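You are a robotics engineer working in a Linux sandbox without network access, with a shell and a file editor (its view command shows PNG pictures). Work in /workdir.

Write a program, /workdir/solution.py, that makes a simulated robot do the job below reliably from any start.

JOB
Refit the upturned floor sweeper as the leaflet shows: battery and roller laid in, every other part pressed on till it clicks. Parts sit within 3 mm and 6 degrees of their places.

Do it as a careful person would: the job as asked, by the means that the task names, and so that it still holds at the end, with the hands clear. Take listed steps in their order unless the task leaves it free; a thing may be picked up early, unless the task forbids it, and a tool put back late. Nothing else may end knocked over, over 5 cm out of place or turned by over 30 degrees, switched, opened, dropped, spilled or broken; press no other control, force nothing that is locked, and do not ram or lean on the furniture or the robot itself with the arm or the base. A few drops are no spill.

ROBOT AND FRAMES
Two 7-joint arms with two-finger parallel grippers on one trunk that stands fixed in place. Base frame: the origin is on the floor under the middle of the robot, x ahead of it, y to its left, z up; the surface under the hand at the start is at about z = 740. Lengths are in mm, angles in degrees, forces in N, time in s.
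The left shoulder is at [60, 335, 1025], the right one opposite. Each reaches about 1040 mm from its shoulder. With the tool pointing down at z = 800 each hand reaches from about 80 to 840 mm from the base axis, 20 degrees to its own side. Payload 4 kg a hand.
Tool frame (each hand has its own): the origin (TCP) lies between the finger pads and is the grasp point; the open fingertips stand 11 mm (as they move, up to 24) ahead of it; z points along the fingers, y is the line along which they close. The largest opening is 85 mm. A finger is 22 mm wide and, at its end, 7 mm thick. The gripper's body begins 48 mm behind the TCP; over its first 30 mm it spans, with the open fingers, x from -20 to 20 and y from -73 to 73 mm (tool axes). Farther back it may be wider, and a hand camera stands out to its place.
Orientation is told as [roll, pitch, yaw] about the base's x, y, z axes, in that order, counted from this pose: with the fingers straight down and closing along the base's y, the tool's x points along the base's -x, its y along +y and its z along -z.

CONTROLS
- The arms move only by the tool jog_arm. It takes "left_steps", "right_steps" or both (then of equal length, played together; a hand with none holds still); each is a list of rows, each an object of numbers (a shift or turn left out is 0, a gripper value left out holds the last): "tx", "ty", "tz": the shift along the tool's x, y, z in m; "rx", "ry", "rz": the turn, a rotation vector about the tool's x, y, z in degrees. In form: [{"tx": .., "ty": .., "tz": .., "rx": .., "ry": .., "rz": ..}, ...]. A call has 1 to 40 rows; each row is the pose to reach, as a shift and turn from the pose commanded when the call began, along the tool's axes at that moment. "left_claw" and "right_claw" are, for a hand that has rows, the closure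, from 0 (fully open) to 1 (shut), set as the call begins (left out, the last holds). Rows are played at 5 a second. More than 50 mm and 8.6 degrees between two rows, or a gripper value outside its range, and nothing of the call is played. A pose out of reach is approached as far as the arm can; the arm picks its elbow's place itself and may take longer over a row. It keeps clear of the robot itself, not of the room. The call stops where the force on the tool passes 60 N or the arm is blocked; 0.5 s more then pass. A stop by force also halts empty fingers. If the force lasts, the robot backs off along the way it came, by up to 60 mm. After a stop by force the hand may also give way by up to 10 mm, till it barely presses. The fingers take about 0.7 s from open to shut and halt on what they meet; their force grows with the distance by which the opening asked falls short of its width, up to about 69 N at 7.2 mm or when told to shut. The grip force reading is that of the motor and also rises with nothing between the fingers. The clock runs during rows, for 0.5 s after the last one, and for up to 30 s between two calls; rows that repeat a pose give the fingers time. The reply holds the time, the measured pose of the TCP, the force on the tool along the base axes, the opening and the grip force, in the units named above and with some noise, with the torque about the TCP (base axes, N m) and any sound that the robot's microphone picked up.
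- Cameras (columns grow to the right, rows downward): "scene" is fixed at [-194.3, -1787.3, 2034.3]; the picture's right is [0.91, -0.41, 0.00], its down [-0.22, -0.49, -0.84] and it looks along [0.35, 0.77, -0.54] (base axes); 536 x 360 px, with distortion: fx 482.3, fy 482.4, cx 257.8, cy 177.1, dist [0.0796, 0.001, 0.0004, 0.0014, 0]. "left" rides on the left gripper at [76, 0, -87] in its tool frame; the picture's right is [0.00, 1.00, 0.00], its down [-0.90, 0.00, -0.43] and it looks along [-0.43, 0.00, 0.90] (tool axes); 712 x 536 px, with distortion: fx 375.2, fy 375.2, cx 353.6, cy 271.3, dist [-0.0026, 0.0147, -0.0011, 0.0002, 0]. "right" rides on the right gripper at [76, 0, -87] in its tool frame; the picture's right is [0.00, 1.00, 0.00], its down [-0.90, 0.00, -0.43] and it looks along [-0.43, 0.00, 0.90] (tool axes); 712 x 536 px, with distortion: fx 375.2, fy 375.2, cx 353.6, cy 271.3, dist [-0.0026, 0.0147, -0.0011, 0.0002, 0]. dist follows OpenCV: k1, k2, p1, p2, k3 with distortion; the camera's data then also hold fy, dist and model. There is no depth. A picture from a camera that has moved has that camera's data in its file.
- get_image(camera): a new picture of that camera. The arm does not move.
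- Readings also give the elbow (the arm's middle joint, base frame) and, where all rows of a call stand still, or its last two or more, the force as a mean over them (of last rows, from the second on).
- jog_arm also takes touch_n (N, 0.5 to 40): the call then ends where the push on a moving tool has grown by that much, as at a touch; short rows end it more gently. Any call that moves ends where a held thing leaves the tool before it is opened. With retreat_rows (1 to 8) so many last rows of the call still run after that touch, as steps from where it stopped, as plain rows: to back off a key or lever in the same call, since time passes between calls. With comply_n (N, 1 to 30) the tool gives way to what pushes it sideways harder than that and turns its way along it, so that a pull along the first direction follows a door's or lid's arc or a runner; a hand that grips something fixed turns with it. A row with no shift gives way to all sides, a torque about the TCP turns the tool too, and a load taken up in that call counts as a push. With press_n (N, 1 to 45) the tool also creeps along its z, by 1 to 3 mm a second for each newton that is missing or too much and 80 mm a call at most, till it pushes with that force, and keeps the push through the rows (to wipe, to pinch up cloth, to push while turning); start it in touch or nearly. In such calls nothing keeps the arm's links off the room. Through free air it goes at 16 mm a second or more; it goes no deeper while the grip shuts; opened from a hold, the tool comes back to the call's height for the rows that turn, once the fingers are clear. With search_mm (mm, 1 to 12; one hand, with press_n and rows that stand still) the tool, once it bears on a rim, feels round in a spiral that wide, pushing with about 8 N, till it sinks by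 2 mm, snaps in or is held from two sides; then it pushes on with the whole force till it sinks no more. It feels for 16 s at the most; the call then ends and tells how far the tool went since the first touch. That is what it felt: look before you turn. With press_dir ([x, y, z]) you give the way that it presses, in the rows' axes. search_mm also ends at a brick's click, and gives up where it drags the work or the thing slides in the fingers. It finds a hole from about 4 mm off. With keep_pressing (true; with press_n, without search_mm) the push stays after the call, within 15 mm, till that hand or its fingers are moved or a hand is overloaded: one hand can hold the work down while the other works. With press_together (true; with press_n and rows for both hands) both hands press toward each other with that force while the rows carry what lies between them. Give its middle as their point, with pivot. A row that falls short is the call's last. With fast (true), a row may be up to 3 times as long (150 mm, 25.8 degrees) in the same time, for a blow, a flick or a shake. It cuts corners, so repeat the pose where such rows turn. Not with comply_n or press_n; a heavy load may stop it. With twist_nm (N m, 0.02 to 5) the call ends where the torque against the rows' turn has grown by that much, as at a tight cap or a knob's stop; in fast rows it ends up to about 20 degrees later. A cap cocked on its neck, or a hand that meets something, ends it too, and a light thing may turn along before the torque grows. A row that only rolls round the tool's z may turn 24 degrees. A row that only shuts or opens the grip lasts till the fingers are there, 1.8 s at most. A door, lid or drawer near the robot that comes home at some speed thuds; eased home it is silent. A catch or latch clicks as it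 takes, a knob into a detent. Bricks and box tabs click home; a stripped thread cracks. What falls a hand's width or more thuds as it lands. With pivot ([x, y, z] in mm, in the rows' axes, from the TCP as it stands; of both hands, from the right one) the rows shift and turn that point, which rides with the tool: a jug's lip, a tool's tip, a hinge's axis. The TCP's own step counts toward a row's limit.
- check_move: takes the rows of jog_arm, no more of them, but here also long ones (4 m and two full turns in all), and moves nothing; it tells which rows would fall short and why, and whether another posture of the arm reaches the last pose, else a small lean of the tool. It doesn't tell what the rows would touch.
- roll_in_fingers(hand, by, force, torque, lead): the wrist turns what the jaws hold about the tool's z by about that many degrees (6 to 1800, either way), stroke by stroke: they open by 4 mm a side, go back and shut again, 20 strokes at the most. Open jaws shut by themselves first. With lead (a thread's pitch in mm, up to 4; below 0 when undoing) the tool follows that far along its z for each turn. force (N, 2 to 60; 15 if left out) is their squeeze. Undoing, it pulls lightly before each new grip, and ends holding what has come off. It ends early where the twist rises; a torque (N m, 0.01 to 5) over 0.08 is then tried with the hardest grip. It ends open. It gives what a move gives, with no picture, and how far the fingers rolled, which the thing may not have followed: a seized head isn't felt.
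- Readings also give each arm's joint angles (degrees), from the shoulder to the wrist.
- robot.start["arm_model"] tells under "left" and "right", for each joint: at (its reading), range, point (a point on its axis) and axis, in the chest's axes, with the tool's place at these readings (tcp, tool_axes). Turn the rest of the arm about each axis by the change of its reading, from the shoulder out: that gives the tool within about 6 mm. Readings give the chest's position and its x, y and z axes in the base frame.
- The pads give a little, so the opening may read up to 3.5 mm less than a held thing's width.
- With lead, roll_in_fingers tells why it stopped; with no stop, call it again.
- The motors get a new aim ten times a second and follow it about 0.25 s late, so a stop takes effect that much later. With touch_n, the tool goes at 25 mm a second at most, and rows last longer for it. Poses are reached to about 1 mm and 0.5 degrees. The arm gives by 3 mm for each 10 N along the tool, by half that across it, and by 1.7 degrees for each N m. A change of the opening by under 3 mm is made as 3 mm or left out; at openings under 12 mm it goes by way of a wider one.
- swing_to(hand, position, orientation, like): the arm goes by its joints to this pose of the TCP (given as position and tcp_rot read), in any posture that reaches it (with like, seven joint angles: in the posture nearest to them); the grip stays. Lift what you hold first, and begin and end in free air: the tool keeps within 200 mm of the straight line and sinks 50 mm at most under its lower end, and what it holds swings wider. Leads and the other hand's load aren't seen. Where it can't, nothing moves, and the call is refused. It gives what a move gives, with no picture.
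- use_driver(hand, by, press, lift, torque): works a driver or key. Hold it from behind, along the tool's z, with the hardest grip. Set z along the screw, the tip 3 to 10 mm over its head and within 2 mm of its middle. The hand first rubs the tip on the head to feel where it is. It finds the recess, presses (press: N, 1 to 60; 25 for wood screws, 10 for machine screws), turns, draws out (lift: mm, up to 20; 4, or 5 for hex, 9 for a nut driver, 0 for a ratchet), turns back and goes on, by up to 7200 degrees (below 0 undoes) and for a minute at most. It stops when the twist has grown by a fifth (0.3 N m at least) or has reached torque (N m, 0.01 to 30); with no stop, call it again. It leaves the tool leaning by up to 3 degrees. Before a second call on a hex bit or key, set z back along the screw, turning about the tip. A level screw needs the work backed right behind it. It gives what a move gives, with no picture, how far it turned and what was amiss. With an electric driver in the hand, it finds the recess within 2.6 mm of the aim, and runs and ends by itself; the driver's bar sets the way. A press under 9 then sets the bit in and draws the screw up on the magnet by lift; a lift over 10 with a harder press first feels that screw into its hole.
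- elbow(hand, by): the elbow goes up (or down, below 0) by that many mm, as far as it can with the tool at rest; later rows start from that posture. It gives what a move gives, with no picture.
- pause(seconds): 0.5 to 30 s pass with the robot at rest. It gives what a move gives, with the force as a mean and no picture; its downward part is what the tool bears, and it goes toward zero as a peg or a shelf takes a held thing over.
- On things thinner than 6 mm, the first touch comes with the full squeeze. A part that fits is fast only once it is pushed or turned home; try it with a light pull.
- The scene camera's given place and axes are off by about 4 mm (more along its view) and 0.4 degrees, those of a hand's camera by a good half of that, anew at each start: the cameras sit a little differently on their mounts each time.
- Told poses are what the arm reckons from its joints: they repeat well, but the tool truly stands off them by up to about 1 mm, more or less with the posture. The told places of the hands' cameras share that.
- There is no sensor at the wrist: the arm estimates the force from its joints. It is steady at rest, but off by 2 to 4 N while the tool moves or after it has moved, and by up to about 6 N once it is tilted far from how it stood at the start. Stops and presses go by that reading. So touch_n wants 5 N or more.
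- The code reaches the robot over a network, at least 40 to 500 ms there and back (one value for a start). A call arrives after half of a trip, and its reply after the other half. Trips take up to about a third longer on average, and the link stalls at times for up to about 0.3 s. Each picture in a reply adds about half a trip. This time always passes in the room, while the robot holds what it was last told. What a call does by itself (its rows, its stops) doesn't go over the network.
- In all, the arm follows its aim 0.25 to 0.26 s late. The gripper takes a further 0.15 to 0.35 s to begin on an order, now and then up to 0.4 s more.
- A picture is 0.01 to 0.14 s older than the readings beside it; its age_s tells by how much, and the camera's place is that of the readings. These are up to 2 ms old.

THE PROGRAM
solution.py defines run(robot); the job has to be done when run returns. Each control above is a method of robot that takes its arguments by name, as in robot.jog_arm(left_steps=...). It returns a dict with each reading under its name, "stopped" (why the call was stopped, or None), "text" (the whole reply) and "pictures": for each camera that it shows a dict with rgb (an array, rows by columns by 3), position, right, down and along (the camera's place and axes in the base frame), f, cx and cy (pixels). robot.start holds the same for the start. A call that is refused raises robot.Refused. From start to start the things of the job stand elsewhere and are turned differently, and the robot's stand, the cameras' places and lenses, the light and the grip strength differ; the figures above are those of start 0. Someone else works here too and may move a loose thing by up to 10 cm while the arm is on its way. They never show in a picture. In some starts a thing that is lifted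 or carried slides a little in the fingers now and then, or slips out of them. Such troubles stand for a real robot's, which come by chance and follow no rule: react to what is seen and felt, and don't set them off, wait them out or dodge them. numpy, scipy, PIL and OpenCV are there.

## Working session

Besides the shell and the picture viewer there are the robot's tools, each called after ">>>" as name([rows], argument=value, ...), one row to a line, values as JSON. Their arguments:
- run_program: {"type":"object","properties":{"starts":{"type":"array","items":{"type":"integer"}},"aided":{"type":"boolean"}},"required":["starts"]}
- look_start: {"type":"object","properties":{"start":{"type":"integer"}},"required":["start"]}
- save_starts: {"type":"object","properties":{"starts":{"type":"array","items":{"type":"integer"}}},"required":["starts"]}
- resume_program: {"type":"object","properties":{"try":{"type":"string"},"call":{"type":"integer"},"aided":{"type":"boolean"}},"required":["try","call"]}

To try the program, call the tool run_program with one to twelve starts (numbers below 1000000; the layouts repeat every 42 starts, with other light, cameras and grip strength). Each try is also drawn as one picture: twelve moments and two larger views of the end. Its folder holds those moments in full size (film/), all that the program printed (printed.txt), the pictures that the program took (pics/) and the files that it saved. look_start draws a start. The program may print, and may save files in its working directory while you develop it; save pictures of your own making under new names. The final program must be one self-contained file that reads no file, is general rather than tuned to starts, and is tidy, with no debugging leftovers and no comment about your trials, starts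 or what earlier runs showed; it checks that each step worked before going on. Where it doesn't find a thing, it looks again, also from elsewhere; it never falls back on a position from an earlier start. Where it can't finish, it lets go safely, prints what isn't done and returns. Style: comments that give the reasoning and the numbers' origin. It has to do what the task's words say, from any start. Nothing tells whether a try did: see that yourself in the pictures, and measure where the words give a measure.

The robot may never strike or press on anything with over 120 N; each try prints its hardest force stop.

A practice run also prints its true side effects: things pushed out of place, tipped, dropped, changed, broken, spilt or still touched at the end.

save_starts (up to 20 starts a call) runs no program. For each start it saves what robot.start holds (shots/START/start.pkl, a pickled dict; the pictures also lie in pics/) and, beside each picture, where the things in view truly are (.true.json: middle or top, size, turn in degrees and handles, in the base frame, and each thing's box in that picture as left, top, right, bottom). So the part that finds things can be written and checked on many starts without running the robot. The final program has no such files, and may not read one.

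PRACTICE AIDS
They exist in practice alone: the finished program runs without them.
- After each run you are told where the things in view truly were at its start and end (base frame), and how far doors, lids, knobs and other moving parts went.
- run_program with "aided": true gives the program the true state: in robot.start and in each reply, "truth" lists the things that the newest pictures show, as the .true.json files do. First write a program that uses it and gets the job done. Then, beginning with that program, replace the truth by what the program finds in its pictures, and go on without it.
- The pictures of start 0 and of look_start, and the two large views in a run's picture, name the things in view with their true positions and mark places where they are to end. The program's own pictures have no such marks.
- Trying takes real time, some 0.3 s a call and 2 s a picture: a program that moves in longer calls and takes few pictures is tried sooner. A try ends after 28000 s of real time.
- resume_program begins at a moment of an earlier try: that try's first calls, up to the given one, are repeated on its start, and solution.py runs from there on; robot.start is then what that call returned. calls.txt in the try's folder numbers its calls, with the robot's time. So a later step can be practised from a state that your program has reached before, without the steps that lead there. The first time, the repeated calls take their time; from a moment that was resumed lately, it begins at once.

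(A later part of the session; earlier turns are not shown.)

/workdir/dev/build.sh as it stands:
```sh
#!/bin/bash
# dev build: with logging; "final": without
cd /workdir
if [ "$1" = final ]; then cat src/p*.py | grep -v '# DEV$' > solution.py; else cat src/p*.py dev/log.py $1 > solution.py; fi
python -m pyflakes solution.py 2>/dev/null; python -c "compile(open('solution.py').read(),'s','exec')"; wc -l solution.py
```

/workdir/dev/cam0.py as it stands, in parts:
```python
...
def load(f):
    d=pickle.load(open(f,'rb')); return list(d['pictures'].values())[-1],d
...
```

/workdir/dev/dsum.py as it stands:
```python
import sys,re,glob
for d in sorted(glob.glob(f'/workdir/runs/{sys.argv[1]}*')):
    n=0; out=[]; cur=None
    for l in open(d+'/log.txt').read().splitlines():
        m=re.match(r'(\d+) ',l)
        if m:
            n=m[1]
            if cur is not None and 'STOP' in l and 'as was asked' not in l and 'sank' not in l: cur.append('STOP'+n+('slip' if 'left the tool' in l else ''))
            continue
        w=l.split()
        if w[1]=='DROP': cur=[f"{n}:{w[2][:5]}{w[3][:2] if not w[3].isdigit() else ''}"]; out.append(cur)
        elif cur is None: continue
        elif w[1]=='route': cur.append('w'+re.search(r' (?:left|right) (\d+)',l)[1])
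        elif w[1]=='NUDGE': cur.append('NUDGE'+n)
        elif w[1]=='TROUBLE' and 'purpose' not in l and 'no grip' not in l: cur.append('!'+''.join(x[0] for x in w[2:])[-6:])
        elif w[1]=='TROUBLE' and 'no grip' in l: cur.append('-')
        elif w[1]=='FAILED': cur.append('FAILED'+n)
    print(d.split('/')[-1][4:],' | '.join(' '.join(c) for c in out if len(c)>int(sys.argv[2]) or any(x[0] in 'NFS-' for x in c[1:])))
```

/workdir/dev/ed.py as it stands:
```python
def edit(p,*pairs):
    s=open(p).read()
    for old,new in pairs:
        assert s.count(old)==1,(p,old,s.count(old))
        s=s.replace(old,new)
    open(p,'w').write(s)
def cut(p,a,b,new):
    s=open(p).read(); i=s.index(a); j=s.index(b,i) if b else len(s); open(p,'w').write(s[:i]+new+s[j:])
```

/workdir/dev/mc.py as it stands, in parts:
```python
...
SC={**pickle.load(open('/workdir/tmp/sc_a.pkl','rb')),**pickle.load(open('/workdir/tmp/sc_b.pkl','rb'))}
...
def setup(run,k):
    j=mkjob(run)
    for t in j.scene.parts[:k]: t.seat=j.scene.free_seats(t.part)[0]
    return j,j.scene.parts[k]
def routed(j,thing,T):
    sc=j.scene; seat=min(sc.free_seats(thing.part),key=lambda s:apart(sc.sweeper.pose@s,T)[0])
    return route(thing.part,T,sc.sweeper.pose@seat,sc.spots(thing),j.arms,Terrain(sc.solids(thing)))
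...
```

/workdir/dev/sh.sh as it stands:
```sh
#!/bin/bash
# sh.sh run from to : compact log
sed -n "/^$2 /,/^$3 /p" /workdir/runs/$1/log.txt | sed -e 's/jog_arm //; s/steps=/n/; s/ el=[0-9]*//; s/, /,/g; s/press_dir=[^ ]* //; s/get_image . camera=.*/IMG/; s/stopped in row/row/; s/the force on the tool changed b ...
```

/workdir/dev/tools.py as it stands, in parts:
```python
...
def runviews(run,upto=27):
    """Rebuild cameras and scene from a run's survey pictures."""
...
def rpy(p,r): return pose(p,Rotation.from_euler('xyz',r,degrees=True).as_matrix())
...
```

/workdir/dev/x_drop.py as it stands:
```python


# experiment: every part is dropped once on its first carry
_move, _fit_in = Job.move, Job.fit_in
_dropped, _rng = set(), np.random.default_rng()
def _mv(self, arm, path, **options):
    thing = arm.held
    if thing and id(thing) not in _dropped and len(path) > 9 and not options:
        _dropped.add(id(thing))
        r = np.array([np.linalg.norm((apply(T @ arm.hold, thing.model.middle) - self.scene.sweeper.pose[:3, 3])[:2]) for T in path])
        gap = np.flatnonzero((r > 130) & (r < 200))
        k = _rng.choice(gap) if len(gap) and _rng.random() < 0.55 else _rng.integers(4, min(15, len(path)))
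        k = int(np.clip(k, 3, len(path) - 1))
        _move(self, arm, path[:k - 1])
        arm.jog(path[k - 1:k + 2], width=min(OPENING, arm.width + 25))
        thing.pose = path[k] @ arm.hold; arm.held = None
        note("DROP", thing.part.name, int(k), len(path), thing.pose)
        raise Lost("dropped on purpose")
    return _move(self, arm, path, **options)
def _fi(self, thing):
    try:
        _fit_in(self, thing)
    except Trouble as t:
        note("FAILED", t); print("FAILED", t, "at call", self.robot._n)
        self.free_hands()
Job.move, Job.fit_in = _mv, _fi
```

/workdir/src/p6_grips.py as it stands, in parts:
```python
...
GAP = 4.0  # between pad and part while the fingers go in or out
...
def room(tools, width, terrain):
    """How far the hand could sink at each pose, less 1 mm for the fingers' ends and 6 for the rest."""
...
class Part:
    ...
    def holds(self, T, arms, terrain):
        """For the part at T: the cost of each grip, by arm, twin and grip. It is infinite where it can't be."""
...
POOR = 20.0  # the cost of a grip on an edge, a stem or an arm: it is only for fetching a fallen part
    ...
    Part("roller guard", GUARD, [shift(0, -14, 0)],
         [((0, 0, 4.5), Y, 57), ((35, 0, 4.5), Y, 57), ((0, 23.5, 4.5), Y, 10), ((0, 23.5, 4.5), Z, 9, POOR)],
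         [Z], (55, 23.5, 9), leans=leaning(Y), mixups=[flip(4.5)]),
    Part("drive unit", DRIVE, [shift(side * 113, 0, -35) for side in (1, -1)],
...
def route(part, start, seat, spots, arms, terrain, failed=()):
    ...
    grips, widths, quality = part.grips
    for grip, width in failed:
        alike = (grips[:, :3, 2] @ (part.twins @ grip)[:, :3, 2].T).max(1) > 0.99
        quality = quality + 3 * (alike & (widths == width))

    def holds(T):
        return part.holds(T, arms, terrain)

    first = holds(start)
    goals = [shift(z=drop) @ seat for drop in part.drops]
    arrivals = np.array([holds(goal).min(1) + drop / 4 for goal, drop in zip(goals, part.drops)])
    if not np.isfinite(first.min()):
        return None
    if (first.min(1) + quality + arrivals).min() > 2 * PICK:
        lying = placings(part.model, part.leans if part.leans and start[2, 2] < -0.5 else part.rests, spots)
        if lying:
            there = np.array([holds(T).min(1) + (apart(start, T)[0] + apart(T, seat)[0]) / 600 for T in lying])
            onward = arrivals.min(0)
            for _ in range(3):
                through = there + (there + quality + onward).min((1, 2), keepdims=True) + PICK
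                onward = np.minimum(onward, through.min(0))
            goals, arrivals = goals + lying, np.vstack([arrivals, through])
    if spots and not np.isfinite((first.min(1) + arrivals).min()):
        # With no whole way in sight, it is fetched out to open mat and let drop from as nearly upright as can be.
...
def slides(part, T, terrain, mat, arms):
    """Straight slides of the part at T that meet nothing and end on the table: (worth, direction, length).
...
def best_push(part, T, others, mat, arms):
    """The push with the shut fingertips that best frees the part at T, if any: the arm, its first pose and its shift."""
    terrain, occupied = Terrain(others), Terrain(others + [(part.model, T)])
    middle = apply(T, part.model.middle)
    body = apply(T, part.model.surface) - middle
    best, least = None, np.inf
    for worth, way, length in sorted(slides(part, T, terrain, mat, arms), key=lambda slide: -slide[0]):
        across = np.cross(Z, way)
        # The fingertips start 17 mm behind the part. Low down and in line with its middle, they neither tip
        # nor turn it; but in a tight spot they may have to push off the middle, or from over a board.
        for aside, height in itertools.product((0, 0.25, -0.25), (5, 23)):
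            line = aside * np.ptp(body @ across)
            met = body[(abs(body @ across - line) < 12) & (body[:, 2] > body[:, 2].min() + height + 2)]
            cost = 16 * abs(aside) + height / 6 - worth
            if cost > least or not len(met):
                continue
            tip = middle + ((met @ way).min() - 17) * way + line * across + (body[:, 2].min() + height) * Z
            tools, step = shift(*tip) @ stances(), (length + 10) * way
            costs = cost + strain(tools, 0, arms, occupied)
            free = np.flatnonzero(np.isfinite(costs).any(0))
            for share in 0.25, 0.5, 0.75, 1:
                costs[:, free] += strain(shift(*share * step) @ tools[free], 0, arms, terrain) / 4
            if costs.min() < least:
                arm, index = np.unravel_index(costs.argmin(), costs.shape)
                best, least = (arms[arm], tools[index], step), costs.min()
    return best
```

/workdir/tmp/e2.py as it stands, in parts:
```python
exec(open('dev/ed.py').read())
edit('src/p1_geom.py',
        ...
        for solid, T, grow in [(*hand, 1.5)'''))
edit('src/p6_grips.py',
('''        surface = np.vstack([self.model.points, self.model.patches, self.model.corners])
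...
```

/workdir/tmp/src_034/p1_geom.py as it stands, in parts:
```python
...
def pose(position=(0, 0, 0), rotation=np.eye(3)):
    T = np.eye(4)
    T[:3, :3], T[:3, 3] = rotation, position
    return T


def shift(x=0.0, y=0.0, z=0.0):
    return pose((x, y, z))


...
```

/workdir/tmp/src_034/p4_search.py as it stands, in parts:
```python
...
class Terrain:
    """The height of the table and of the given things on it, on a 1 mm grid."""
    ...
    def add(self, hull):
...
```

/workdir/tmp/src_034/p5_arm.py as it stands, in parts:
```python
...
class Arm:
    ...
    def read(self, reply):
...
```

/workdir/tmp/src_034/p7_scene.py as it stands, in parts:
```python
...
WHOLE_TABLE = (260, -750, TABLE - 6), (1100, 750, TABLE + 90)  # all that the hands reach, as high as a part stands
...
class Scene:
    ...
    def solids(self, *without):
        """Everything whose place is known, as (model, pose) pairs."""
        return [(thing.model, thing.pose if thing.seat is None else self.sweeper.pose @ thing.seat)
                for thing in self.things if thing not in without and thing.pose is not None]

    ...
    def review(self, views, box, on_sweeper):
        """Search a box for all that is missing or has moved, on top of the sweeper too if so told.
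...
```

View /workdir/tmp/a.png

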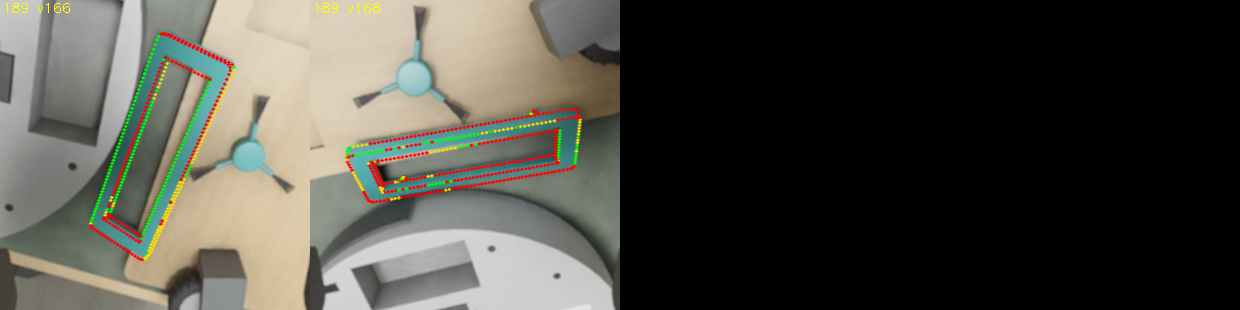

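```bash
cd /workdir && cat dev/mc.py; cat tmp/mcfix.py | head -40
```

```text
exec(open('/workdir/dev/tools.py').read())
SC={**pickle.load(open('/workdir/tmp/sc_a.pkl','rb')),**pickle.load(open('/workdir/tmp/sc_b.pkl','rb'))}
def mkjob(run):
    r=FakeRobot(); r.start=pickle.load(open(f'/workdir/runs/{run}/start.pkl','rb')); j=Job(r)
    for t,T in zip(j.scene.things,SC[run][0]): t.pose=T
    j.scene.mat=SC[run][1]; return j
def com(m): 
    v=np.array([h.volume for h in m.hulls]); c=np.array([h.points[h.vertices].mean(0) for h in m.hulls]); return v@c/v.sum()
def stable(m,rng):
    c=m.corners-com(m); up=unit(rng.normal(size=3))
    for s in np.repeat([.15,.05,.015,.004,.001],25):
        ups=unit(up+s*rng.normal(size=(60,3))); ups=np.vstack([up,ups]); up=ups[(-(c@ups.T).min(0)).argmin()]
    return up
def fallen(j,thing,rng,where):
    """A random resting pose near the sweeper's rim on the mat / on a board / on the sweeper."""
    m=thing.model; ter=Terrain(j.scene.solids(thing)); S=j.scene.sweeper.pose[:3,3]; pts=np.vstack([m.corners,m.patches,m.points])
    side=np.sign(thing.pose[1,3]-S[1])
    while True:
        up=stable(m,rng)
        if np.ptp(m.corners@up)<100: break
    for _ in range(3000):
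        b=np.radians(side*rng.uniform(35,150)); r={'mat':rng.uniform(150,230),'board':rng.uniform(190,300),'top':rng.uniform(0,140)}[where]
        T=shift(S[0]+r*np.cos(b),S[1]+r*np.sin(b))@turn(Z,rng.uniform(0,360))@swing(up,Z)@shift(*-com(m))
        P=apply(T,pts); g={'mat':TABLE,'board':TABLE+18,'top':TABLE+70}[where]; T=shift(z=g-P[:,2].min())@T; P=apply(T,pts)
        h=ter.under(P)
        if (P[:,2]-h).min()>-0.3 and abs(h[P[:,2]<g+.6]-g).max()<0.6 and apply(T,com(m))[0]>S[0]-175: return T
def setup(run,k):
    j=mkjob(run)
    for t in j.scene.parts[:k]: t.seat=j.scene.free_seats(t.part)[0]
    return j,j.scene.parts[k]
def routed(j,thing,T):
    sc=j.scene; seat=min(sc.free_seats(thing.part),key=lambda s:apart(sc.sweeper.pose@s,T)[0])
    return route(thing.part,T,sc.sweeper.pose@seat,sc.spots(thing),j.arms,Terrain(sc.solids(thing)))
def drawscene(j,thing,T,extra=(),half=190,k=1.0):
    thing.pose=T; ter=Terrain(j.scene.solids()); c=(apply(T,thing.model.middle)[:2]-ter.CORNER).astype(int)
    im=np.dstack([((ter.height-TABLE)*2.2+(ter.height>TABLE)*60).clip(0,255).astype(np.uint8)]*3)
    p=(j.scene.mat[0][:,:2]-ter.CORNER).astype(int); im[p[:,0],p[:,1],1]=160
    for q,col in extra:
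        q=(np.atleast_2d(q)[:,:2]-ter.CORNER).astype(int); im[q[:,0],q[:,1]]=col
    im=np.pad(im,((half,half),(half,half),(0,0)))[c[0]:c[0]+2*half,c[1]:c[1]+2*half][::-1,::-1]
    return cv2.resize(im,None,fx=k,fy=k,interpolation=cv2.INTER_AREA)
if __name__=='__main__' and len(sys.argv)>2:
    rng=np.random.default_rng(int(sys.argv[1])); out=[]; t0=time.time()
    while time.time()-t0<float(sys.argv[2]):
        run=list(SC)[rng.integers(len(SC))]; k=rng.integers(9); where=['mat','mat','board','top'][rng.integers(4)]
        j,thing=setup(run,k); T=fallen(j,thing,rng,where)
        if T is None: continue
        thing.pose=T; out.append((run,k,where,T,routed(j,thing,T) is not None))
    pickle.dump(out,open(f'/workdir/tmp/mc{sys.argv[1]}.pkl','wb'))
import sys; A=sys.argv[1:]; sys.argv=sys.argv[:1]
exec(open('/workdir/dev/mc.py').read())
R=[r for r in sum((pickle.load(open(f'/workdir/tmp/mc{i}.pkl','rb')) for i in (1,2)),[]) if not r[4]]
R.insert(0,('032_start153',4,'mat',rpy([452.7,-197.5,760.8],[-77.2,-89.8,-3.1]),False))
for i,(run,k,w,T,ok) in enumerate(R):
    if i%2!=int(A[0]) or (A[1:] and str(i) not in A[1:]): continue
    j,thing=setup(run,k)
    if i==0: j.scene.parts[4].pose,j.scene.parts[5].pose=sorted([j.scene.parts[4].pose,j.scene.parts[5].pose],key=lambda T:T[1,3])
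    s=f"{i:2} {thing.part.name[:9]:9} {w[0]} up{np.round(T[2,:3],1)}"; t0=time.time()
    for n in range(3):
        thing.pose=T; leg=routed(j,thing,T)
        if leg: s+=f" grip w{leg[2]} to up{np.round(leg[3][2,:3],1)}"; break
        pts,bare=j.scene.mat; p=best_push(thing.part,T,j.scene.solids(thing),pts[bare>15],j.arms)
        if not p: s+=' STUCK'; break
        s+=f" push{np.round(p[2][:2])} lean{angle(p[1][:3,2],-Z):.0f}"; T=shift(*p[2]-10*unit(p[2]))@T
    print(s,f"{time.time()-t0:.0f}s",flush=True)
```

```bash
cd /workdir && cat > tmp/c189.py <<'E'
import sys; A=sys.argv[1:]; sys.argv=sys.argv[:1]
exec(open('/workdir/dev/mc.py').read())
import os
run='035_start189'; f=f'/workdir/tmp/sc_{run}.pkl'
if not os.path.exists(f):
    V,sc,truth,sv=runviews(run); sc.review(sv,WHOLE_TABLE,False); pickle.dump(([t.pose for t in sc.things],sc.mat),open(f,'wb'))
SC[run]=pickle.load(open(f,'rb')); j,thing=setup(run,3); T=rpy([546.2,-222.2,756.2],[26.5,2.2,179.4]); thing.pose=T
b=min(j.scene.parts[7:],key=lambda t:t.pose[1,3])
part=thing.part; ter=Terrain(j.scene.solids(thing))
for bp in (rpy([571,-286,757.6],[0,0,161.8]),None):
    b.pose=bp; ter=Terrain(j.scene.solids(thing))
    g,w,c=part.grips; h=part.holds(T,j.arms,ter)
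    print({float(x):(int((w==x).sum()),int(np.isfinite(h[:,:,w==x]).any((0,1)).sum())) for x in set(w)})
    leg=routed(j,thing,T); print(leg and (leg[2],(T@leg[1])[:3,3].round(),leg[3][2,:3].round(1)))
    pts,bare=j.scene.mat; print([(round(a,1),d.round(1),l) for a,d,l in slides(part,T,ter,pts[bare>15],j.arms)])
    for x in (10,):
        tools=(T@part.twins[:,None]@g[w==x]).reshape(-1,4,4); tools=tools[tools[:,2,2]<-0.45]
        r=room(tools,x+2*GAP,ter); k=np.argsort(-r)[:4]; print(r[k].round(1),tools[k,:3,3].round(),tools[k,:3,2].round(2))
E
OMP_NUM_THREADS=1 python tmp/c189.py
```

```text
{57.0: (1574, 0), 10.0: (790, 0), 9.0: (400, 0)}
None
[]
[-0.1 -0.1 -0.1 -0.1] [[ 550. -232.  789.]
 [ 550. -232.  789.]
 [ 558. -232.  789.]
 [ 558. -232.  789.]] [[-0.23 -0.43 -0.87]
 [-0.23 -0.43 -0.87]
 [-0.23 -0.43 -0.87]
 [-0.23 -0.43 -0.87]]
{57.0: (1574, 0), 10.0: (790, 0), 9.0: (400, 0)}
None
[]
[-0.  -0.  -0.1 -0.1] [[ 543. -232.  790.]
 [ 543. -232.  790.]
 [ 538. -232.  788.]
 [ 538. -232.  788.]] [[-0.23 -0.43 -0.87]
 [-0.23 -0.43 -0.87]
 [ 0.03 -0.45 -0.89]
 [ 0.03 -0.45 -0.89]]
```

```bash
cd /workdir && python - <<'E'
exec(open('dev/ed.py').read())
edit('src/p6_grips.py',
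("""    first = holds(start)
    goals = [shift(z=drop) @ seat for drop in part.drops]
    arrivals = np.array([holds(goal).min(1) + drop / 4 for goal, drop in zip(goals, part.drops)])
    if not np.isfinite(first.min()):
        return None
""","""    first = holds(start)
    if not np.isfinite(first.min()):  # in a tight spot the fingertips may graze the ground: they go in by touch
        first = holds(shift(z=2) @ start)
    if not np.isfinite(first.min()):
        return None
    goals = [shift(z=drop) @ seat for drop in part.drops]
    arrivals = np.array([holds(goal).min(1) + drop / 4 for goal, drop in zip(goals, part.drops)])
"""),
("""((0, 23.5, 4.5), Y, 10), ((0, 23.5, 4.5), Z, 9, POOR)],
""","""((0, 23.5, 4.5), Y, 10), ((0, 23.5, 4.5), Z, 9, POOR),
          ((40, 23.5, 4.5), Y, 10, POOR), ((-40, 23.5, 4.5), Y, 10, POOR), ((78, 0, 4.5), X, 14, POOR)],
"""),
('''    """The push with the shut fingertips that best frees the part at T, if any: the arm, its first pose and its shift."""''',
 '''    """The fingertip push that best frees the part at T, if any: the arm, its first pose and its shift."""'''))
E
dev/build.sh; OMP_NUM_THREADS=1 python tmp/c189.py; sed -n 1,12p dev/tools.py
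```

```text
2105 solution.py
{57.0: (1574, 0), 10.0: (2386, 4), 9.0: (400, 0), 14.0: (360, 74)}
(np.int64(14), array([ 467., -214.,  779.]), array([0., 0., 1.]))
[]
[6.  6.  4.8 4.8] [[ 490. -229.  791.]
 [ 490. -229.  791.]
 [ 491. -230.  790.]
 [ 491. -230.  790.]] [[ 0.73 -0.32 -0.61]
 [ 0.73 -0.32 -0.61]
 [ 0.73 -0.32 -0.61]
 [ 0.73 -0.32 -0.61]]
{57.0: (1574, 0), 10.0: (2386, 4), 9.0: (400, 0), 14.0: (360, 74)}
(np.int64(14), array([ 467., -214.,  779.]), array([0., 0., 1.]))
[]
[6.  6.  4.8 4.8] [[ 490. -229.  791.]
 [ 490. -229.  791.]
 [ 491. -230.  790.]
 [ 491. -230.  790.]] [[ 0.73 -0.32 -0.61]
 [ 0.73 -0.32 -0.61]
 [ 0.73 -0.32 -0.61]
 [ 0.73 -0.32 -0.61]]
import glob,pickle,time,sys,json
for _f in sorted(glob.glob('/workdir/src/p*.py')): exec(compile(open(_f).read(),_f,'exec'))
np.set_printoptions(precision=2,suppress=True,linewidth=160)
def tool_of(d,h): return pose(d[h+'_position'],Rotation.from_euler('xyz',d[h+'_tcp_rot'],degrees=True).as_matrix())@DOWN
STARTS=(2,3,5,7,10,13,14,17,22,27,29,30)
def survey(s,keep=None):
    d=pickle.load(open(f'/workdir/runs/010_start{s}/survey.pkl','rb'))
    cams={h:Camera(p,t) for h,p,t,w,_ in d[:2]}
    V=[View(p,cams[h],w) for i,(h,p,t,w,_) in enumerate(d) if keep is None or i in keep]
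    truth={(x['name'],tuple(x['centre'])):x for e in d for x in (e[4] or [])}
    return V,list(truth.values()),cams
def desc(T): return f"{T[:3,3]} rpy {Rotation.from_matrix(T[:3,:3]).as_euler('xyz',degrees=True)}"
```

```bash
cd /workdir && python - <<'E'
exec(open('dev/ed.py').read())
edit('dev/x_drop.py',("_dropped, _rng = set(),","_dropped, _rng = [],"),
("id(thing) not in _dropped and len(path) > 9","_dropped.count(id(thing)) < 2 and len(path) > 9"),
("_dropped.add(id(thing))","_dropped.append(id(thing))"))
edit('dev/log.py',) if 0 else None
E
grep -n "as_euler" dev/log.py | head -3; sed -i '1a import warnings; warnings.filterwarnings("ignore", "Gimbal")' dev/log.py; dev/build.sh dev/x_drop.py; rm -rf runs/00[1-9]_* runs/02[0-3]_*/pics 2>/dev/null
```

```text
7:        return f"<{np.round(a[:3,3],1).tolist()} {np.round(Rotation.from_matrix(a[:3,:3]).as_euler('xyz',degrees=True),1).tolist()}>"
2132 solution.py
```

>>> run_program(starts=[194,195,196,197,198,199,210,211,212,213], aided=true)

```text
start 194: the program ran to its end; ended at 1542 s after 578 calls; force stops 1, the hardest at 60 N; side effects: none; picture: runs/036_start194/film.png
truly, at the start (base frame, mm): floor sweeper middle [552.0, 48.0, 775.0], turned -92.0 degrees; battery pack middle [621.0, 338.0, 776.0], turned -87.0 degrees; brush roller middle [450.0, 469.0, 774.0], turned -118.0 degrees; battery cover middle [625.0, -188.0, 761.0], turned -90.0 degrees; roller guard middle [483.0, -291.0, 759.0], turned 0.0 degrees; drive unit middle [394.0, 296.0, 779.0], turned -120.0 degrees; side brush middle [529.0, 333.0, 759.0], turned -87.0 degrees; drive unit middle [396.0, -194.0, 779.0], turned -141.0 degrees; side brush middle [533.0, -188.0, 759.0], turned -90.0 degrees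; ball castor middle [613.0, 435.0, 763.0], turned -87.0 degrees; guard board middle [523.0, -229.0, 749.0], turned -90.0 degrees; roller board middle [516.0, 367.0, 749.0], turned -87.0 degrees
truly, at the end (base frame, mm): floor sweeper middle [552.0, 48.0, 775.0], turned -92.0 degrees; brush roller middle [538.0, 48.0, 802.0], turned -92.0 degrees; battery cover middle [612.0, 46.0, 814.0], turned -92.0 degrees; roller guard middle [538.0, 48.0, 812.0], turned 88.0 degrees; drive unit middle [555.0, 161.0, 806.0], turned -91.0 degrees; side brush middle [638.0, 145.0, 812.0], turned 28.0 degrees; side brush middle [631.0, -54.0, 812.0], turned 148.0 degrees; ball castor middle [673.0, 44.0, 815.0], turned -80.0 degrees; roller board middle [516.0, 367.0, 749.0], turned -87.0 degrees; guard board middle [523.0, -229.0, 749.0], turned -90.0 degrees

start 195: the program ran to its end; ended at 1519 s after 596 calls; force stops 0; side effects: none; picture: runs/036_start195/film.png
truly, at the start (base frame, mm): floor sweeper middle [546.0, -17.0, 775.0], turned -88.0 degrees; battery pack middle [613.0, 233.0, 776.0], turned -88.0 degrees; brush roller middle [544.0, 377.0, 772.0], turned -84.0 degrees; battery cover middle [631.0, -278.0, 761.0], turned -87.0 degrees; roller guard middle [494.0, -386.0, 759.0], turned 3.0 degrees; drive unit middle [375.0, 378.0, 774.0], turned 92.0 degrees; side brush middle [520.0, 229.0, 759.0], turned -88.0 degrees; drive unit middle [424.0, -288.0, 788.0], turned 3.0 degrees; side brush middle [539.0, -282.0, 759.0], turned -87.0 degrees; ball castor middle [606.0, 330.0, 763.0], turned -88.0 degrees; roller board middle [508.0, 264.0, 749.0], turned -88.0 degrees; guard board middle [531.0, -322.0, 749.0], turned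 -87.0 degrees
truly, at the end (base frame, mm): floor sweeper middle [548.0, -17.0, 775.0], turned -89.0 degrees; brush roller middle [534.0, -18.0, 802.0], turned -88.0 degrees; battery cover middle [608.0, -15.0, 814.0], turned 92.0 degrees; roller guard middle [534.0, -17.0, 812.0], turned 92.0 degrees; drive unit middle [545.0, 96.0, 806.0], turned 92.0 degrees; side brush middle [644.0, 76.0, 812.0], turned -88.0 degrees; drive unit middle [551.0, -130.0, 806.0], turned -89.0 degrees; side brush middle [649.0, -104.0, 812.0], turned -88.0 degrees; ball castor middle [669.0, -14.0, 815.0], turned 43.0 degrees; guard board middle [530.0, -323.0, 749.0], turned -87.0 degrees; roller board middle [508.0, 263.0, 749.0], turned -88.0 degrees

start 196: the program ran to its end; ended at 1619 s after 591 calls; force stops 0; side effects: none; picture: runs/036_start196/film.png
truly, at the start (base frame, mm): floor sweeper middle [569.0, -26.0, 775.0], turned -88.0 degrees; battery pack middle [631.0, 223.0, 776.0], turned -90.0 degrees; brush roller middle [400.0, 365.0, 773.0], turned -74.0 degrees; battery cover middle [635.0, -287.0, 761.0], turned -88.0 degrees; roller guard middle [497.0, -393.0, 759.0], turned 2.0 degrees; drive unit middle [390.0, 204.0, 779.0], turned -113.0 degrees; side brush middle [538.0, 223.0, 759.0], turned -90.0 degrees; drive unit middle [410.0, -275.0, 779.0], turned -128.0 degrees; side brush middle [544.0, -290.0, 759.0], turned -88.0 degrees; ball castor middle [550.0, 431.0, 757.0], turned -76.0 degrees; roller board middle [528.0, 258.0, 749.0], turned -90.0 degrees; guard board middle [535.0, -330.0, 749.0], turned -88.0 degrees
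truly, at the end (base frame, mm): floor sweeper middle [570.0, -26.0, 775.0], turned -88.0 degrees; brush roller middle [556.0, -26.0, 802.0], turned -88.0 degrees; battery cover middle [630.0, -24.0, 814.0], turned -88.0 degrees; roller guard middle [556.0, -27.0, 812.0], turned 92.0 degrees; drive unit middle [566.0, 87.0, 806.0], turned 92.0 degrees; side brush middle [665.0, 67.0, 812.0], turned -88.0 degrees; drive unit middle [574.0, -139.0, 806.0], turned -88.0 degrees; side brush middle [672.0, -113.0, 812.0], turned -89.0 degrees; ball castor middle [691.0, -22.0, 815.0], turned 94.0 degrees; guard board middle [534.0, -330.0, 749.0], turned -88.0 degrees; roller board middle [528.0, 258.0, 749.0], turned -90.0 degrees

start 197: the program ran to its end; ended at 1818 s after 610 calls; force stops 0; side effects: none; picture: runs/036_start197/film.png
truly, at the start (base frame, mm): floor sweeper middle [664.0, -29.0, 775.0], turned 94.0 degrees; battery pack middle [733.0, 225.0, 776.0], turned -90.0 degrees; brush roller middle [868.0, 348.0, 757.0], turned -88.0 degrees; battery cover middle [727.0, -290.0, 761.0], turned -96.0 degrees; roller guard middle [575.0, -377.0, 759.0], turned -6.0 degrees; drive unit middle [625.0, 336.0, 779.0], turned 73.0 degrees; side brush middle [641.0, 225.0, 759.0], turned -90.0 degrees; drive unit middle [525.0, -286.0, 779.0], turned 163.0 degrees; side brush middle [636.0, -281.0, 759.0], turned -96.0 degrees; ball castor middle [730.0, 322.0, 763.0], turned -90.0 degrees; guard board middle [621.0, -319.0, 749.0], turned -96.0 degrees
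truly, at the end (base frame, mm): floor sweeper middle [665.0, -29.0, 775.0], turned 94.0 degrees; brush roller middle [679.0, -28.0, 802.0], turned 94.0 degrees; battery cover middle [605.0, -34.0, 814.0], turned -85.0 degrees; roller guard middle [679.0, -28.0, 812.0], turned 94.0 degrees; drive unit middle [657.0, 83.0, 806.0], turned -86.0 degrees; side brush middle [560.0, 53.0, 812.0], turned 94.0 degrees; drive unit middle [673.0, -142.0, 806.0], turned 94.0 degrees; side brush middle [588.0, -116.0, 812.0], turned -26.0 degrees; ball castor middle [544.0, -38.0, 815.0], turned -76.0 degrees; guard board middle [621.0, -320.0, 749.0], turned -96.0 degrees

start 198: the program ran to its end; ended at 1797 s after 656 calls; force stops 0; side effects: none; picture: runs/036_start198/film.png
truly, at the start (base frame, mm): floor sweeper middle [573.0, 18.0, 775.0], turned -89.0 degrees; battery pack middle [683.0, 262.0, 776.0], turned -101.0 degrees; brush roller middle [555.0, 554.0, 757.0], turned -5.0 degrees; battery cover middle [682.0, -230.0, 761.0], turned -90.0 degrees; roller guard middle [633.0, -385.0, 755.0], turned -22.0 degrees; drive unit middle [465.0, 257.0, 779.0], turned -101.0 degrees; side brush middle [592.0, 279.0, 759.0], turned -101.0 degrees; drive unit middle [486.0, -319.0, 779.0], turned 45.0 degrees; side brush middle [591.0, -230.0, 759.0], turned -90.0 degrees; ball castor middle [698.0, 358.0, 763.0], turned -101.0 degrees; roller board middle [588.0, 316.0, 749.0], turned -101.0 degrees; guard board middle [580.0, -270.0, 749.0], turned -90.0 degrees
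truly, at the end (base frame, mm): floor sweeper middle [574.0, 18.0, 775.0], turned -90.0 degrees; brush roller middle [560.0, 18.0, 802.0], turned -89.0 degrees; battery cover middle [634.0, 19.0, 814.0], turned -90.0 degrees; roller guard middle [560.0, 18.0, 812.0], turned -90.0 degrees; drive unit middle [573.0, 131.0, 806.0], turned 90.0 degrees; side brush middle [672.0, 109.0, 812.0], turned -90.0 degrees; drive unit middle [575.0, -95.0, 806.0], turned -90.0 degrees; side brush middle [657.0, -80.0, 812.0], turned 148.0 degrees; ball castor middle [695.0, 19.0, 815.0], turned -152.0 degrees; roller board middle [588.0, 316.0, 749.0], turned -100.0 degrees; guard board middle [580.0, -270.0, 749.0], turned -90.0 degrees
truly, parts that move: pizza box right front ear turns from 90 (shut) to 0 (open) degrees: -0 at the start, -0 to -0 on the way, -0 at the end; pizza box right side turns from 90 (shut) to 0 (open) degrees: 0 at the start, 0 to 0 on the way, 0 at the end

start 199: the program ran to its end; ended at 1580 s after 607 calls; force stops 0; side effects: none; picture: runs/036_start199/film.png
truly, at the start (base frame, mm): floor sweeper middle [576.0, -39.0, 775.0], turned -91.0 degrees; battery pack middle [628.0, 203.0, 776.0], turned -91.0 degrees; brush roller middle [481.0, 301.0, 775.0], turned -1.0 degrees; battery cover middle [632.0, -292.0, 761.0], turned -91.0 degrees; roller guard middle [487.0, -391.0, 759.0], turned -1.0 degrees; drive unit middle [420.0, 205.0, 788.0], turned -1.0 degrees; side brush middle [536.0, 204.0, 759.0], turned -91.0 degrees; drive unit middle [438.0, -284.0, 779.0], turned 169.0 degrees; side brush middle [540.0, -290.0, 759.0], turned -91.0 degrees; ball castor middle [496.0, 354.0, 755.0], turned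 -173.0 degrees; guard board middle [529.0, -330.0, 749.0], turned -91.0 degrees; roller board middle [525.0, 239.0, 749.0], turned -91.0 degrees
truly, at the end (base frame, mm): floor sweeper middle [581.0, -40.0, 775.0], turned -92.0 degrees; brush roller middle [567.0, -40.0, 802.0], turned -92.0 degrees; battery cover middle [641.0, -42.0, 814.0], turned -92.0 degrees; roller guard middle [567.0, -39.0, 812.0], turned 88.0 degrees; drive unit middle [585.0, 73.0, 806.0], turned 88.0 degrees; side brush middle [666.0, 38.0, 812.0], turned 148.0 degrees; drive unit middle [577.0, -153.0, 806.0], turned 88.0 degrees; side brush middle [676.0, -133.0, 812.0], turned -92.0 degrees; ball castor middle [702.0, -44.0, 815.0], turned 74.0 degrees; guard board middle [529.0, -330.0, 749.0], turned -91.0 degrees; roller board middle [525.0, 239.0, 749.0], turned -91.0 degrees
truly, parts that move: pizza box right side turns from 90 (shut) to 0 (open) degrees: 0 at the start, 0 to 0 on the way, 0 at the end

start 210: the program ran to its end; ended at 2383 s after 904 calls; force stops 0; side effects: none; picture: runs/036_start210/film.png
truly, at the start (base frame, mm): floor sweeper middle [649.0, -70.0, 775.0], turned -86.0 degrees; battery pack middle [724.0, 175.0, 776.0], turned -93.0 degrees; brush roller middle [581.0, 279.0, 775.0], turned -3.0 degrees; battery cover middle [729.0, -322.0, 761.0], turned -93.0 degrees; roller guard middle [582.0, -416.0, 759.0], turned -3.0 degrees; drive unit middle [482.0, 174.0, 779.0], turned -161.0 degrees; side brush middle [632.0, 179.0, 759.0], turned -93.0 degrees; drive unit middle [706.0, -453.0, 779.0], turned -110.0 degrees; side brush middle [638.0, -317.0, 759.0], turned -93.0 degrees; ball castor middle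 [726.0, 272.0, 763.0], turned -93.0 degrees; roller board middle [623.0, 215.0, 749.0], turned -93.0 degrees; guard board middle [625.0, -356.0, 749.0], turned -93.0 degrees
truly, at the end (base frame, mm): floor sweeper middle [651.0, -69.0, 775.0], turned -86.0 degrees; brush roller middle [637.0, -70.0, 802.0], turned -86.0 degrees; battery cover middle [710.0, -65.0, 814.0], turned 94.0 degrees; roller guard middle [637.0, -71.0, 812.0], turned 94.0 degrees; drive unit middle [642.0, 43.0, 806.0], turned 95.0 degrees; side brush middle [742.0, 28.0, 812.0], turned -86.0 degrees; drive unit middle [659.0, -182.0, 806.0], turned 94.0 degrees; side brush middle [756.0, -152.0, 812.0], turned -87.0 degrees; ball castor middle [771.0, -60.0, 815.0], turned 120.0 degrees; guard board middle [625.0, -356.0, 749.0], turned -93.0 degrees
truly, parts that move: pizza box right side turns from 90 (shut) to 0 (open) degrees: 0 at the start, 0 to 0 on the way, 0 at the end; pizza box right front ear turns from 90 (shut) to 0 (open) degrees: -0 at the start, -0 to -0 on the way, -0 at the end

start 211: the program ran to its end; ended at 1819 s after 690 calls; force stops 0; side effects: none; picture: runs/036_start211/film.png
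truly, at the start (base frame, mm): floor sweeper middle [517.0, 21.0, 775.0], turned 101.0 degrees; battery pack middle [625.0, 284.0, 776.0], turned -91.0 degrees; brush roller middle [478.0, 383.0, 775.0], turned -1.0 degrees; battery cover middle [632.0, -230.0, 761.0], turned -90.0 degrees; roller guard middle [564.0, -384.0, 756.0], turned -27.0 degrees; drive unit middle [417.0, 288.0, 788.0], turned -1.0 degrees; side brush middle [532.0, 285.0, 759.0], turned -91.0 degrees; drive unit middle [450.0, -211.0, 779.0], turned -30.0 degrees; side brush middle [541.0, -230.0, 759.0], turned -90.0 degrees; ball castor middle [731.0, 390.0, 757.0], turned 102.0 degrees; roller board middle [522.0, 321.0, 749.0], turned -91.0 degrees; guard board middle [530.0, -270.0, 749.0], turned -90.0 degrees
truly, at the end (base frame, mm): floor sweeper middle [517.0, 21.0, 775.0], turned 101.0 degrees; brush roller middle [532.0, 24.0, 802.0], turned 100.0 degrees; battery cover middle [459.0, 10.0, 814.0], turned 101.0 degrees; roller guard middle [531.0, 24.0, 812.0], turned -79.0 degrees; drive unit middle [497.0, 132.0, 806.0], turned 101.0 degrees; side brush middle [418.0, 104.0, 812.0], turned -19.0 degrees; ball castor middle [399.0, -1.0, 815.0], turned -87.0 degrees; roller board middle [522.0, 321.0, 749.0], turned -91.0 degrees; guard board middle [530.0, -270.0, 749.0], turned -90.0 degrees
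truly, parts that move: pizza box right side turns from 90 (shut) to 0 (open) degrees: 0 at the start, 0 to 0 on the way, 0 at the end

start 212: the program ran to its end; ended at 2179 s after 751 calls; force stops 0; side effects: none; picture: runs/036_start212/film.png
truly, at the start (base frame, mm): floor sweeper middle [584.0, -14.0, 775.0], turned -93.0 degrees; battery pack middle [683.0, 225.0, 776.0], turned -90.0 degrees; brush roller middle [488.0, 480.0, 757.0], turned 174.0 degrees; battery cover middle [694.0, -279.0, 761.0], turned -93.0 degrees; roller guard middle [547.0, -374.0, 759.0], turned -3.0 degrees; drive unit middle [439.0, 261.0, 779.0], turned 139.0 degrees; side brush middle [591.0, 225.0, 759.0], turned -90.0 degrees; drive unit middle [487.0, -268.0, 788.0], turned -3.0 degrees; side brush middle [603.0, -274.0, 759.0], turned -93.0 degrees; ball castor middle [796.0, 326.0, 757.0], turned 74.0 degrees; roller board middle [580.0, 260.0, 749.0], turned -90.0 degrees; guard board middle [590.0, -314.0, 749.0], turned -93.0 degrees
truly, at the end (base frame, mm): floor sweeper middle [587.0, -10.0, 775.0], turned -94.0 degrees; brush roller middle [573.0, -10.0, 802.0], turned -94.0 degrees; battery cover middle [647.0, -14.0, 814.0], turned 86.0 degrees; roller guard middle [573.0, -9.0, 812.0], turned 86.0 degrees; drive unit middle [579.0, -123.0, 806.0], turned -94.0 degrees; side brush middle [675.0, 65.0, 812.0], turned 145.0 degrees; drive unit middle [595.0, 103.0, 806.0], turned -94.0 degrees; side brush middle [679.0, -107.0, 812.0], turned -94.0 degrees; ball castor middle [708.0, -18.0, 815.0], turned 130.0 degrees; guard board middle [589.0, -315.0, 749.0], turned -93.0 degrees; roller board middle [580.0, 260.0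, 749.0], turned -90.0 degrees

start 213: the program ran to its end; ended at 1916 s after 691 calls; force stops 0; side effects: none; picture: runs/036_start213/film.png
truly, at the start (base frame, mm): floor sweeper middle [572.0, -24.0, 775.0], turned -92.0 degrees; battery pack middle [616.0, 216.0, 776.0], turned -92.0 degrees; brush roller middle [488.0, 361.0, 774.0], turned -103.0 degrees; battery cover middle [644.0, -267.0, 761.0], turned -84.0 degrees; roller guard middle [514.0, -384.0, 759.0], turned 6.0 degrees; drive unit middle [399.0, 223.0, 779.0], turned 80.0 degrees; side brush middle [524.0, 219.0, 759.0], turned -92.0 degrees; drive unit middle [431.0, -279.0, 779.0], turned -88.0 degrees; side brush middle [553.0, -277.0, 759.0], turned -84.0 degrees; ball castor middle [681.0, 421.0, 757.0], turned -107.0 degrees; guard board middle [547.0, -318.0, 749.0], turned -84.0 degrees; roller board middle [514.0, 255.0, 749.0], turned -92.0 degrees
truly, at the end (base frame, mm): floor sweeper middle [573.0, -24.0, 775.0], turned -92.0 degrees; brush roller middle [559.0, -24.0, 802.0], turned -92.0 degrees; battery cover middle [633.0, -26.0, 814.0], turned -92.0 degrees; roller guard middle [560.0, -23.0, 815.0], turned 87.0 degrees; drive unit middle [577.0, 89.0, 806.0], turned -92.0 degrees; side brush middle [675.0, 63.0, 812.0], turned -92.0 degrees; drive unit middle [569.0, -137.0, 806.0], turned 88.0 degrees; side brush middle [668.0, -117.0, 812.0], turned -90.0 degrees; ball castor middle [694.0, -28.0, 815.0], turned -4.0 degrees; guard board middle [547.0, -317.0, 749.0], turned -84.0 degrees; roller board middle [514.0, 255.0, 749.0], turned -92.0 degrees
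truly, parts that move: pizza box right front ear turns from 90 (shut) to 0 (open) degrees: -0 at the start, -0 to -0 on the way, -0 at the end
FAILED the roller guard was not found at call 284
```

```bash
cd /workdir && python dev/dsum.py 036 6 | cut -c1-700; grep -c DROP runs/036_*/log.txt | sed 's/.*start//; s/.log.txt//' | tr '\n' ' '; grep -H "Not " runs/036_*/printed.txt; for s in 194 211; do grep "# state" runs/036_start$s/log.txt | grep True | awk '{printf "%s%s ", $3,$4}'; echo; done; grep -H "passed its limit" runs/036_*/log.txt | cut -c1-200
```

```text
start194 36:batte w30 w11 STOP71slip !csootf w11 | 132:rolle w33 STOP148 !pintmo !adngtN STOP151 !pintmo !adngtN !adngtN w33 w57
start195 114:batteco w72 w50 w11 !cinwiw w11 w33
start196 
start197 476:sidebr w25 w25 !binwiw w25 w25 !binwiw w25 w25
start198 200:rollegu w14 w57 !rglotp w57 w57 !rglotp w57 w57 !tarcnm w57 !rglotp w57 !rglotp w57 w57 !ginwiw w57 w61
start199 300:driveun NUDGE309 - w35
start210 52:batte NUDGE62 - NUDGE75 - NUDGE88 - NUDGE101 - NUDGE114 - w30 w11 | 174:batteco w38 STOP190slip !csootf w11 w33 | 252:rolle w33 w33 STOP277slip !rsootf w33 STOP292slip !rsootf w33 w33 w57 | 361:rollegu w57 STOP376slip !gsootf w57 !rgdngi w57 w61 | 565:driveun NUDGE571 - w61 w20 STOP601slip !usootf w61 w20 w34 !bclotp w34 !bclotp w34 | 688:ballca w34 w34 !cinwiw w34 !bclotp w34 !bclotp w34 w25
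start211 89:batteco - - - - - - - NUDGE147 - NUDGE159 - NUDGE172 - w50 w11 !cinwiw w11 w33 | 508:ballca w34 w34 !bclotp w34 !bclotp w34 w25
start212 115:batteco w38 STOP129slip !pintmo w50 w50 w11 !cinwiw w11 w33 | 217:rolle w33 w33 !trlotp w33 !trlotp w33 w57 | 675:sidebr w25 w25 !binwiw w25 w4 !binwiw w25
start213 121:rolle w33 STOP136slip !rsootf w33 w33 w33 !trlotp w33 w57 | 209:rollegu FAILED284 w61 !uinwiw w61 | 315:driveun w61 STOP328slip !usootf w61 STOP343slip !usootf w61 w20 w61 | 414:driveun w61 STOP426slip !usootf w61 w20 STOP452slip !usootf w20 w34 | 619:sidebr w25 w12 !binwiw w25 w25 !binwiw w4
194:15 195:16 196:18 197:17 198:17 199:16 210:17 211:15 212:17 213:14 batterycover rollerguard driveunit driveunit ballcastor sidebrush sidebrush 
batterycover rollerguard driveunit driveunit ballcastor sidebrush sidebrush 
runs/036_start194/log.txt:148 jog_arm l steps=39 t=425.8 p=[658.8, 262.9, 873.4] r=[2.2, -0.8, 139.6] F=[-1.2, 0.1, 1.8] w=33.6 j=[4, 50, -4, 62, 2, 70, 33] STOP stopped in row 23 (left hand): the for
runs/036_start194/log.txt:# TROUBLE the left arm did not get through: stopped in row 23 (left hand): the force on the tool passed its limit at 60 N (the readings are from after the stop); the commande
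```

```bash
cd /workdir && dev/sh.sh 036_start213 205 284 170 | grep -E "^#" | cut -c1-150 | head -60
```

```text
# DROP roller guard 14 16 <[557.3,-23.4,831.4] [0.0,0.0,88.3]>
# TROUBLE dropped on purpose
# found roller guard 0.18 <[549.4,32.3,842.8] [118.3,11.3,96.5]> 0.00 <[557.5,-23.6,810.0] [0.0,0.0,-91.7]>
# found roller guard 0.00 <[557.5,-23.6,810.0] [0.0,0.0,-91.7]>
# found roller guard 0.38 <[369.0,418.7,768.1] [62.8,-4.8,-87.6]> 0.37 <[370.2,-250.4,774.6] [65.0,3.7,-92.0]>
# found roller guard 0.37 <[376.3,406.6,774.0] [53.9,9.5,-97.1]> 0.36 <[369.8,-231.7,767.5] [54.1,5.2,-93.3]>
# found roller guard 0.00 <[557.4,-23.4,810.0] [0.0,0.0,-91.7]>
# found roller guard 0.00 <[557.4,-23.4,810.0] [0.0,0.0,-91.7]>
# found roller guard 0.39 <[341.7,-190.9,766.1] [82.9,-1.3,90.1]> 0.37 <[342.8,-517.7,769.5] [96.7,-2.8,90.0]>
# found roller guard 0.38 <[339.0,125.5,767.1] [88.5,-0.1,90.0]> 0.38 <[350.8,21.2,768.4] [97.2,-0.2,-90.1]>
```

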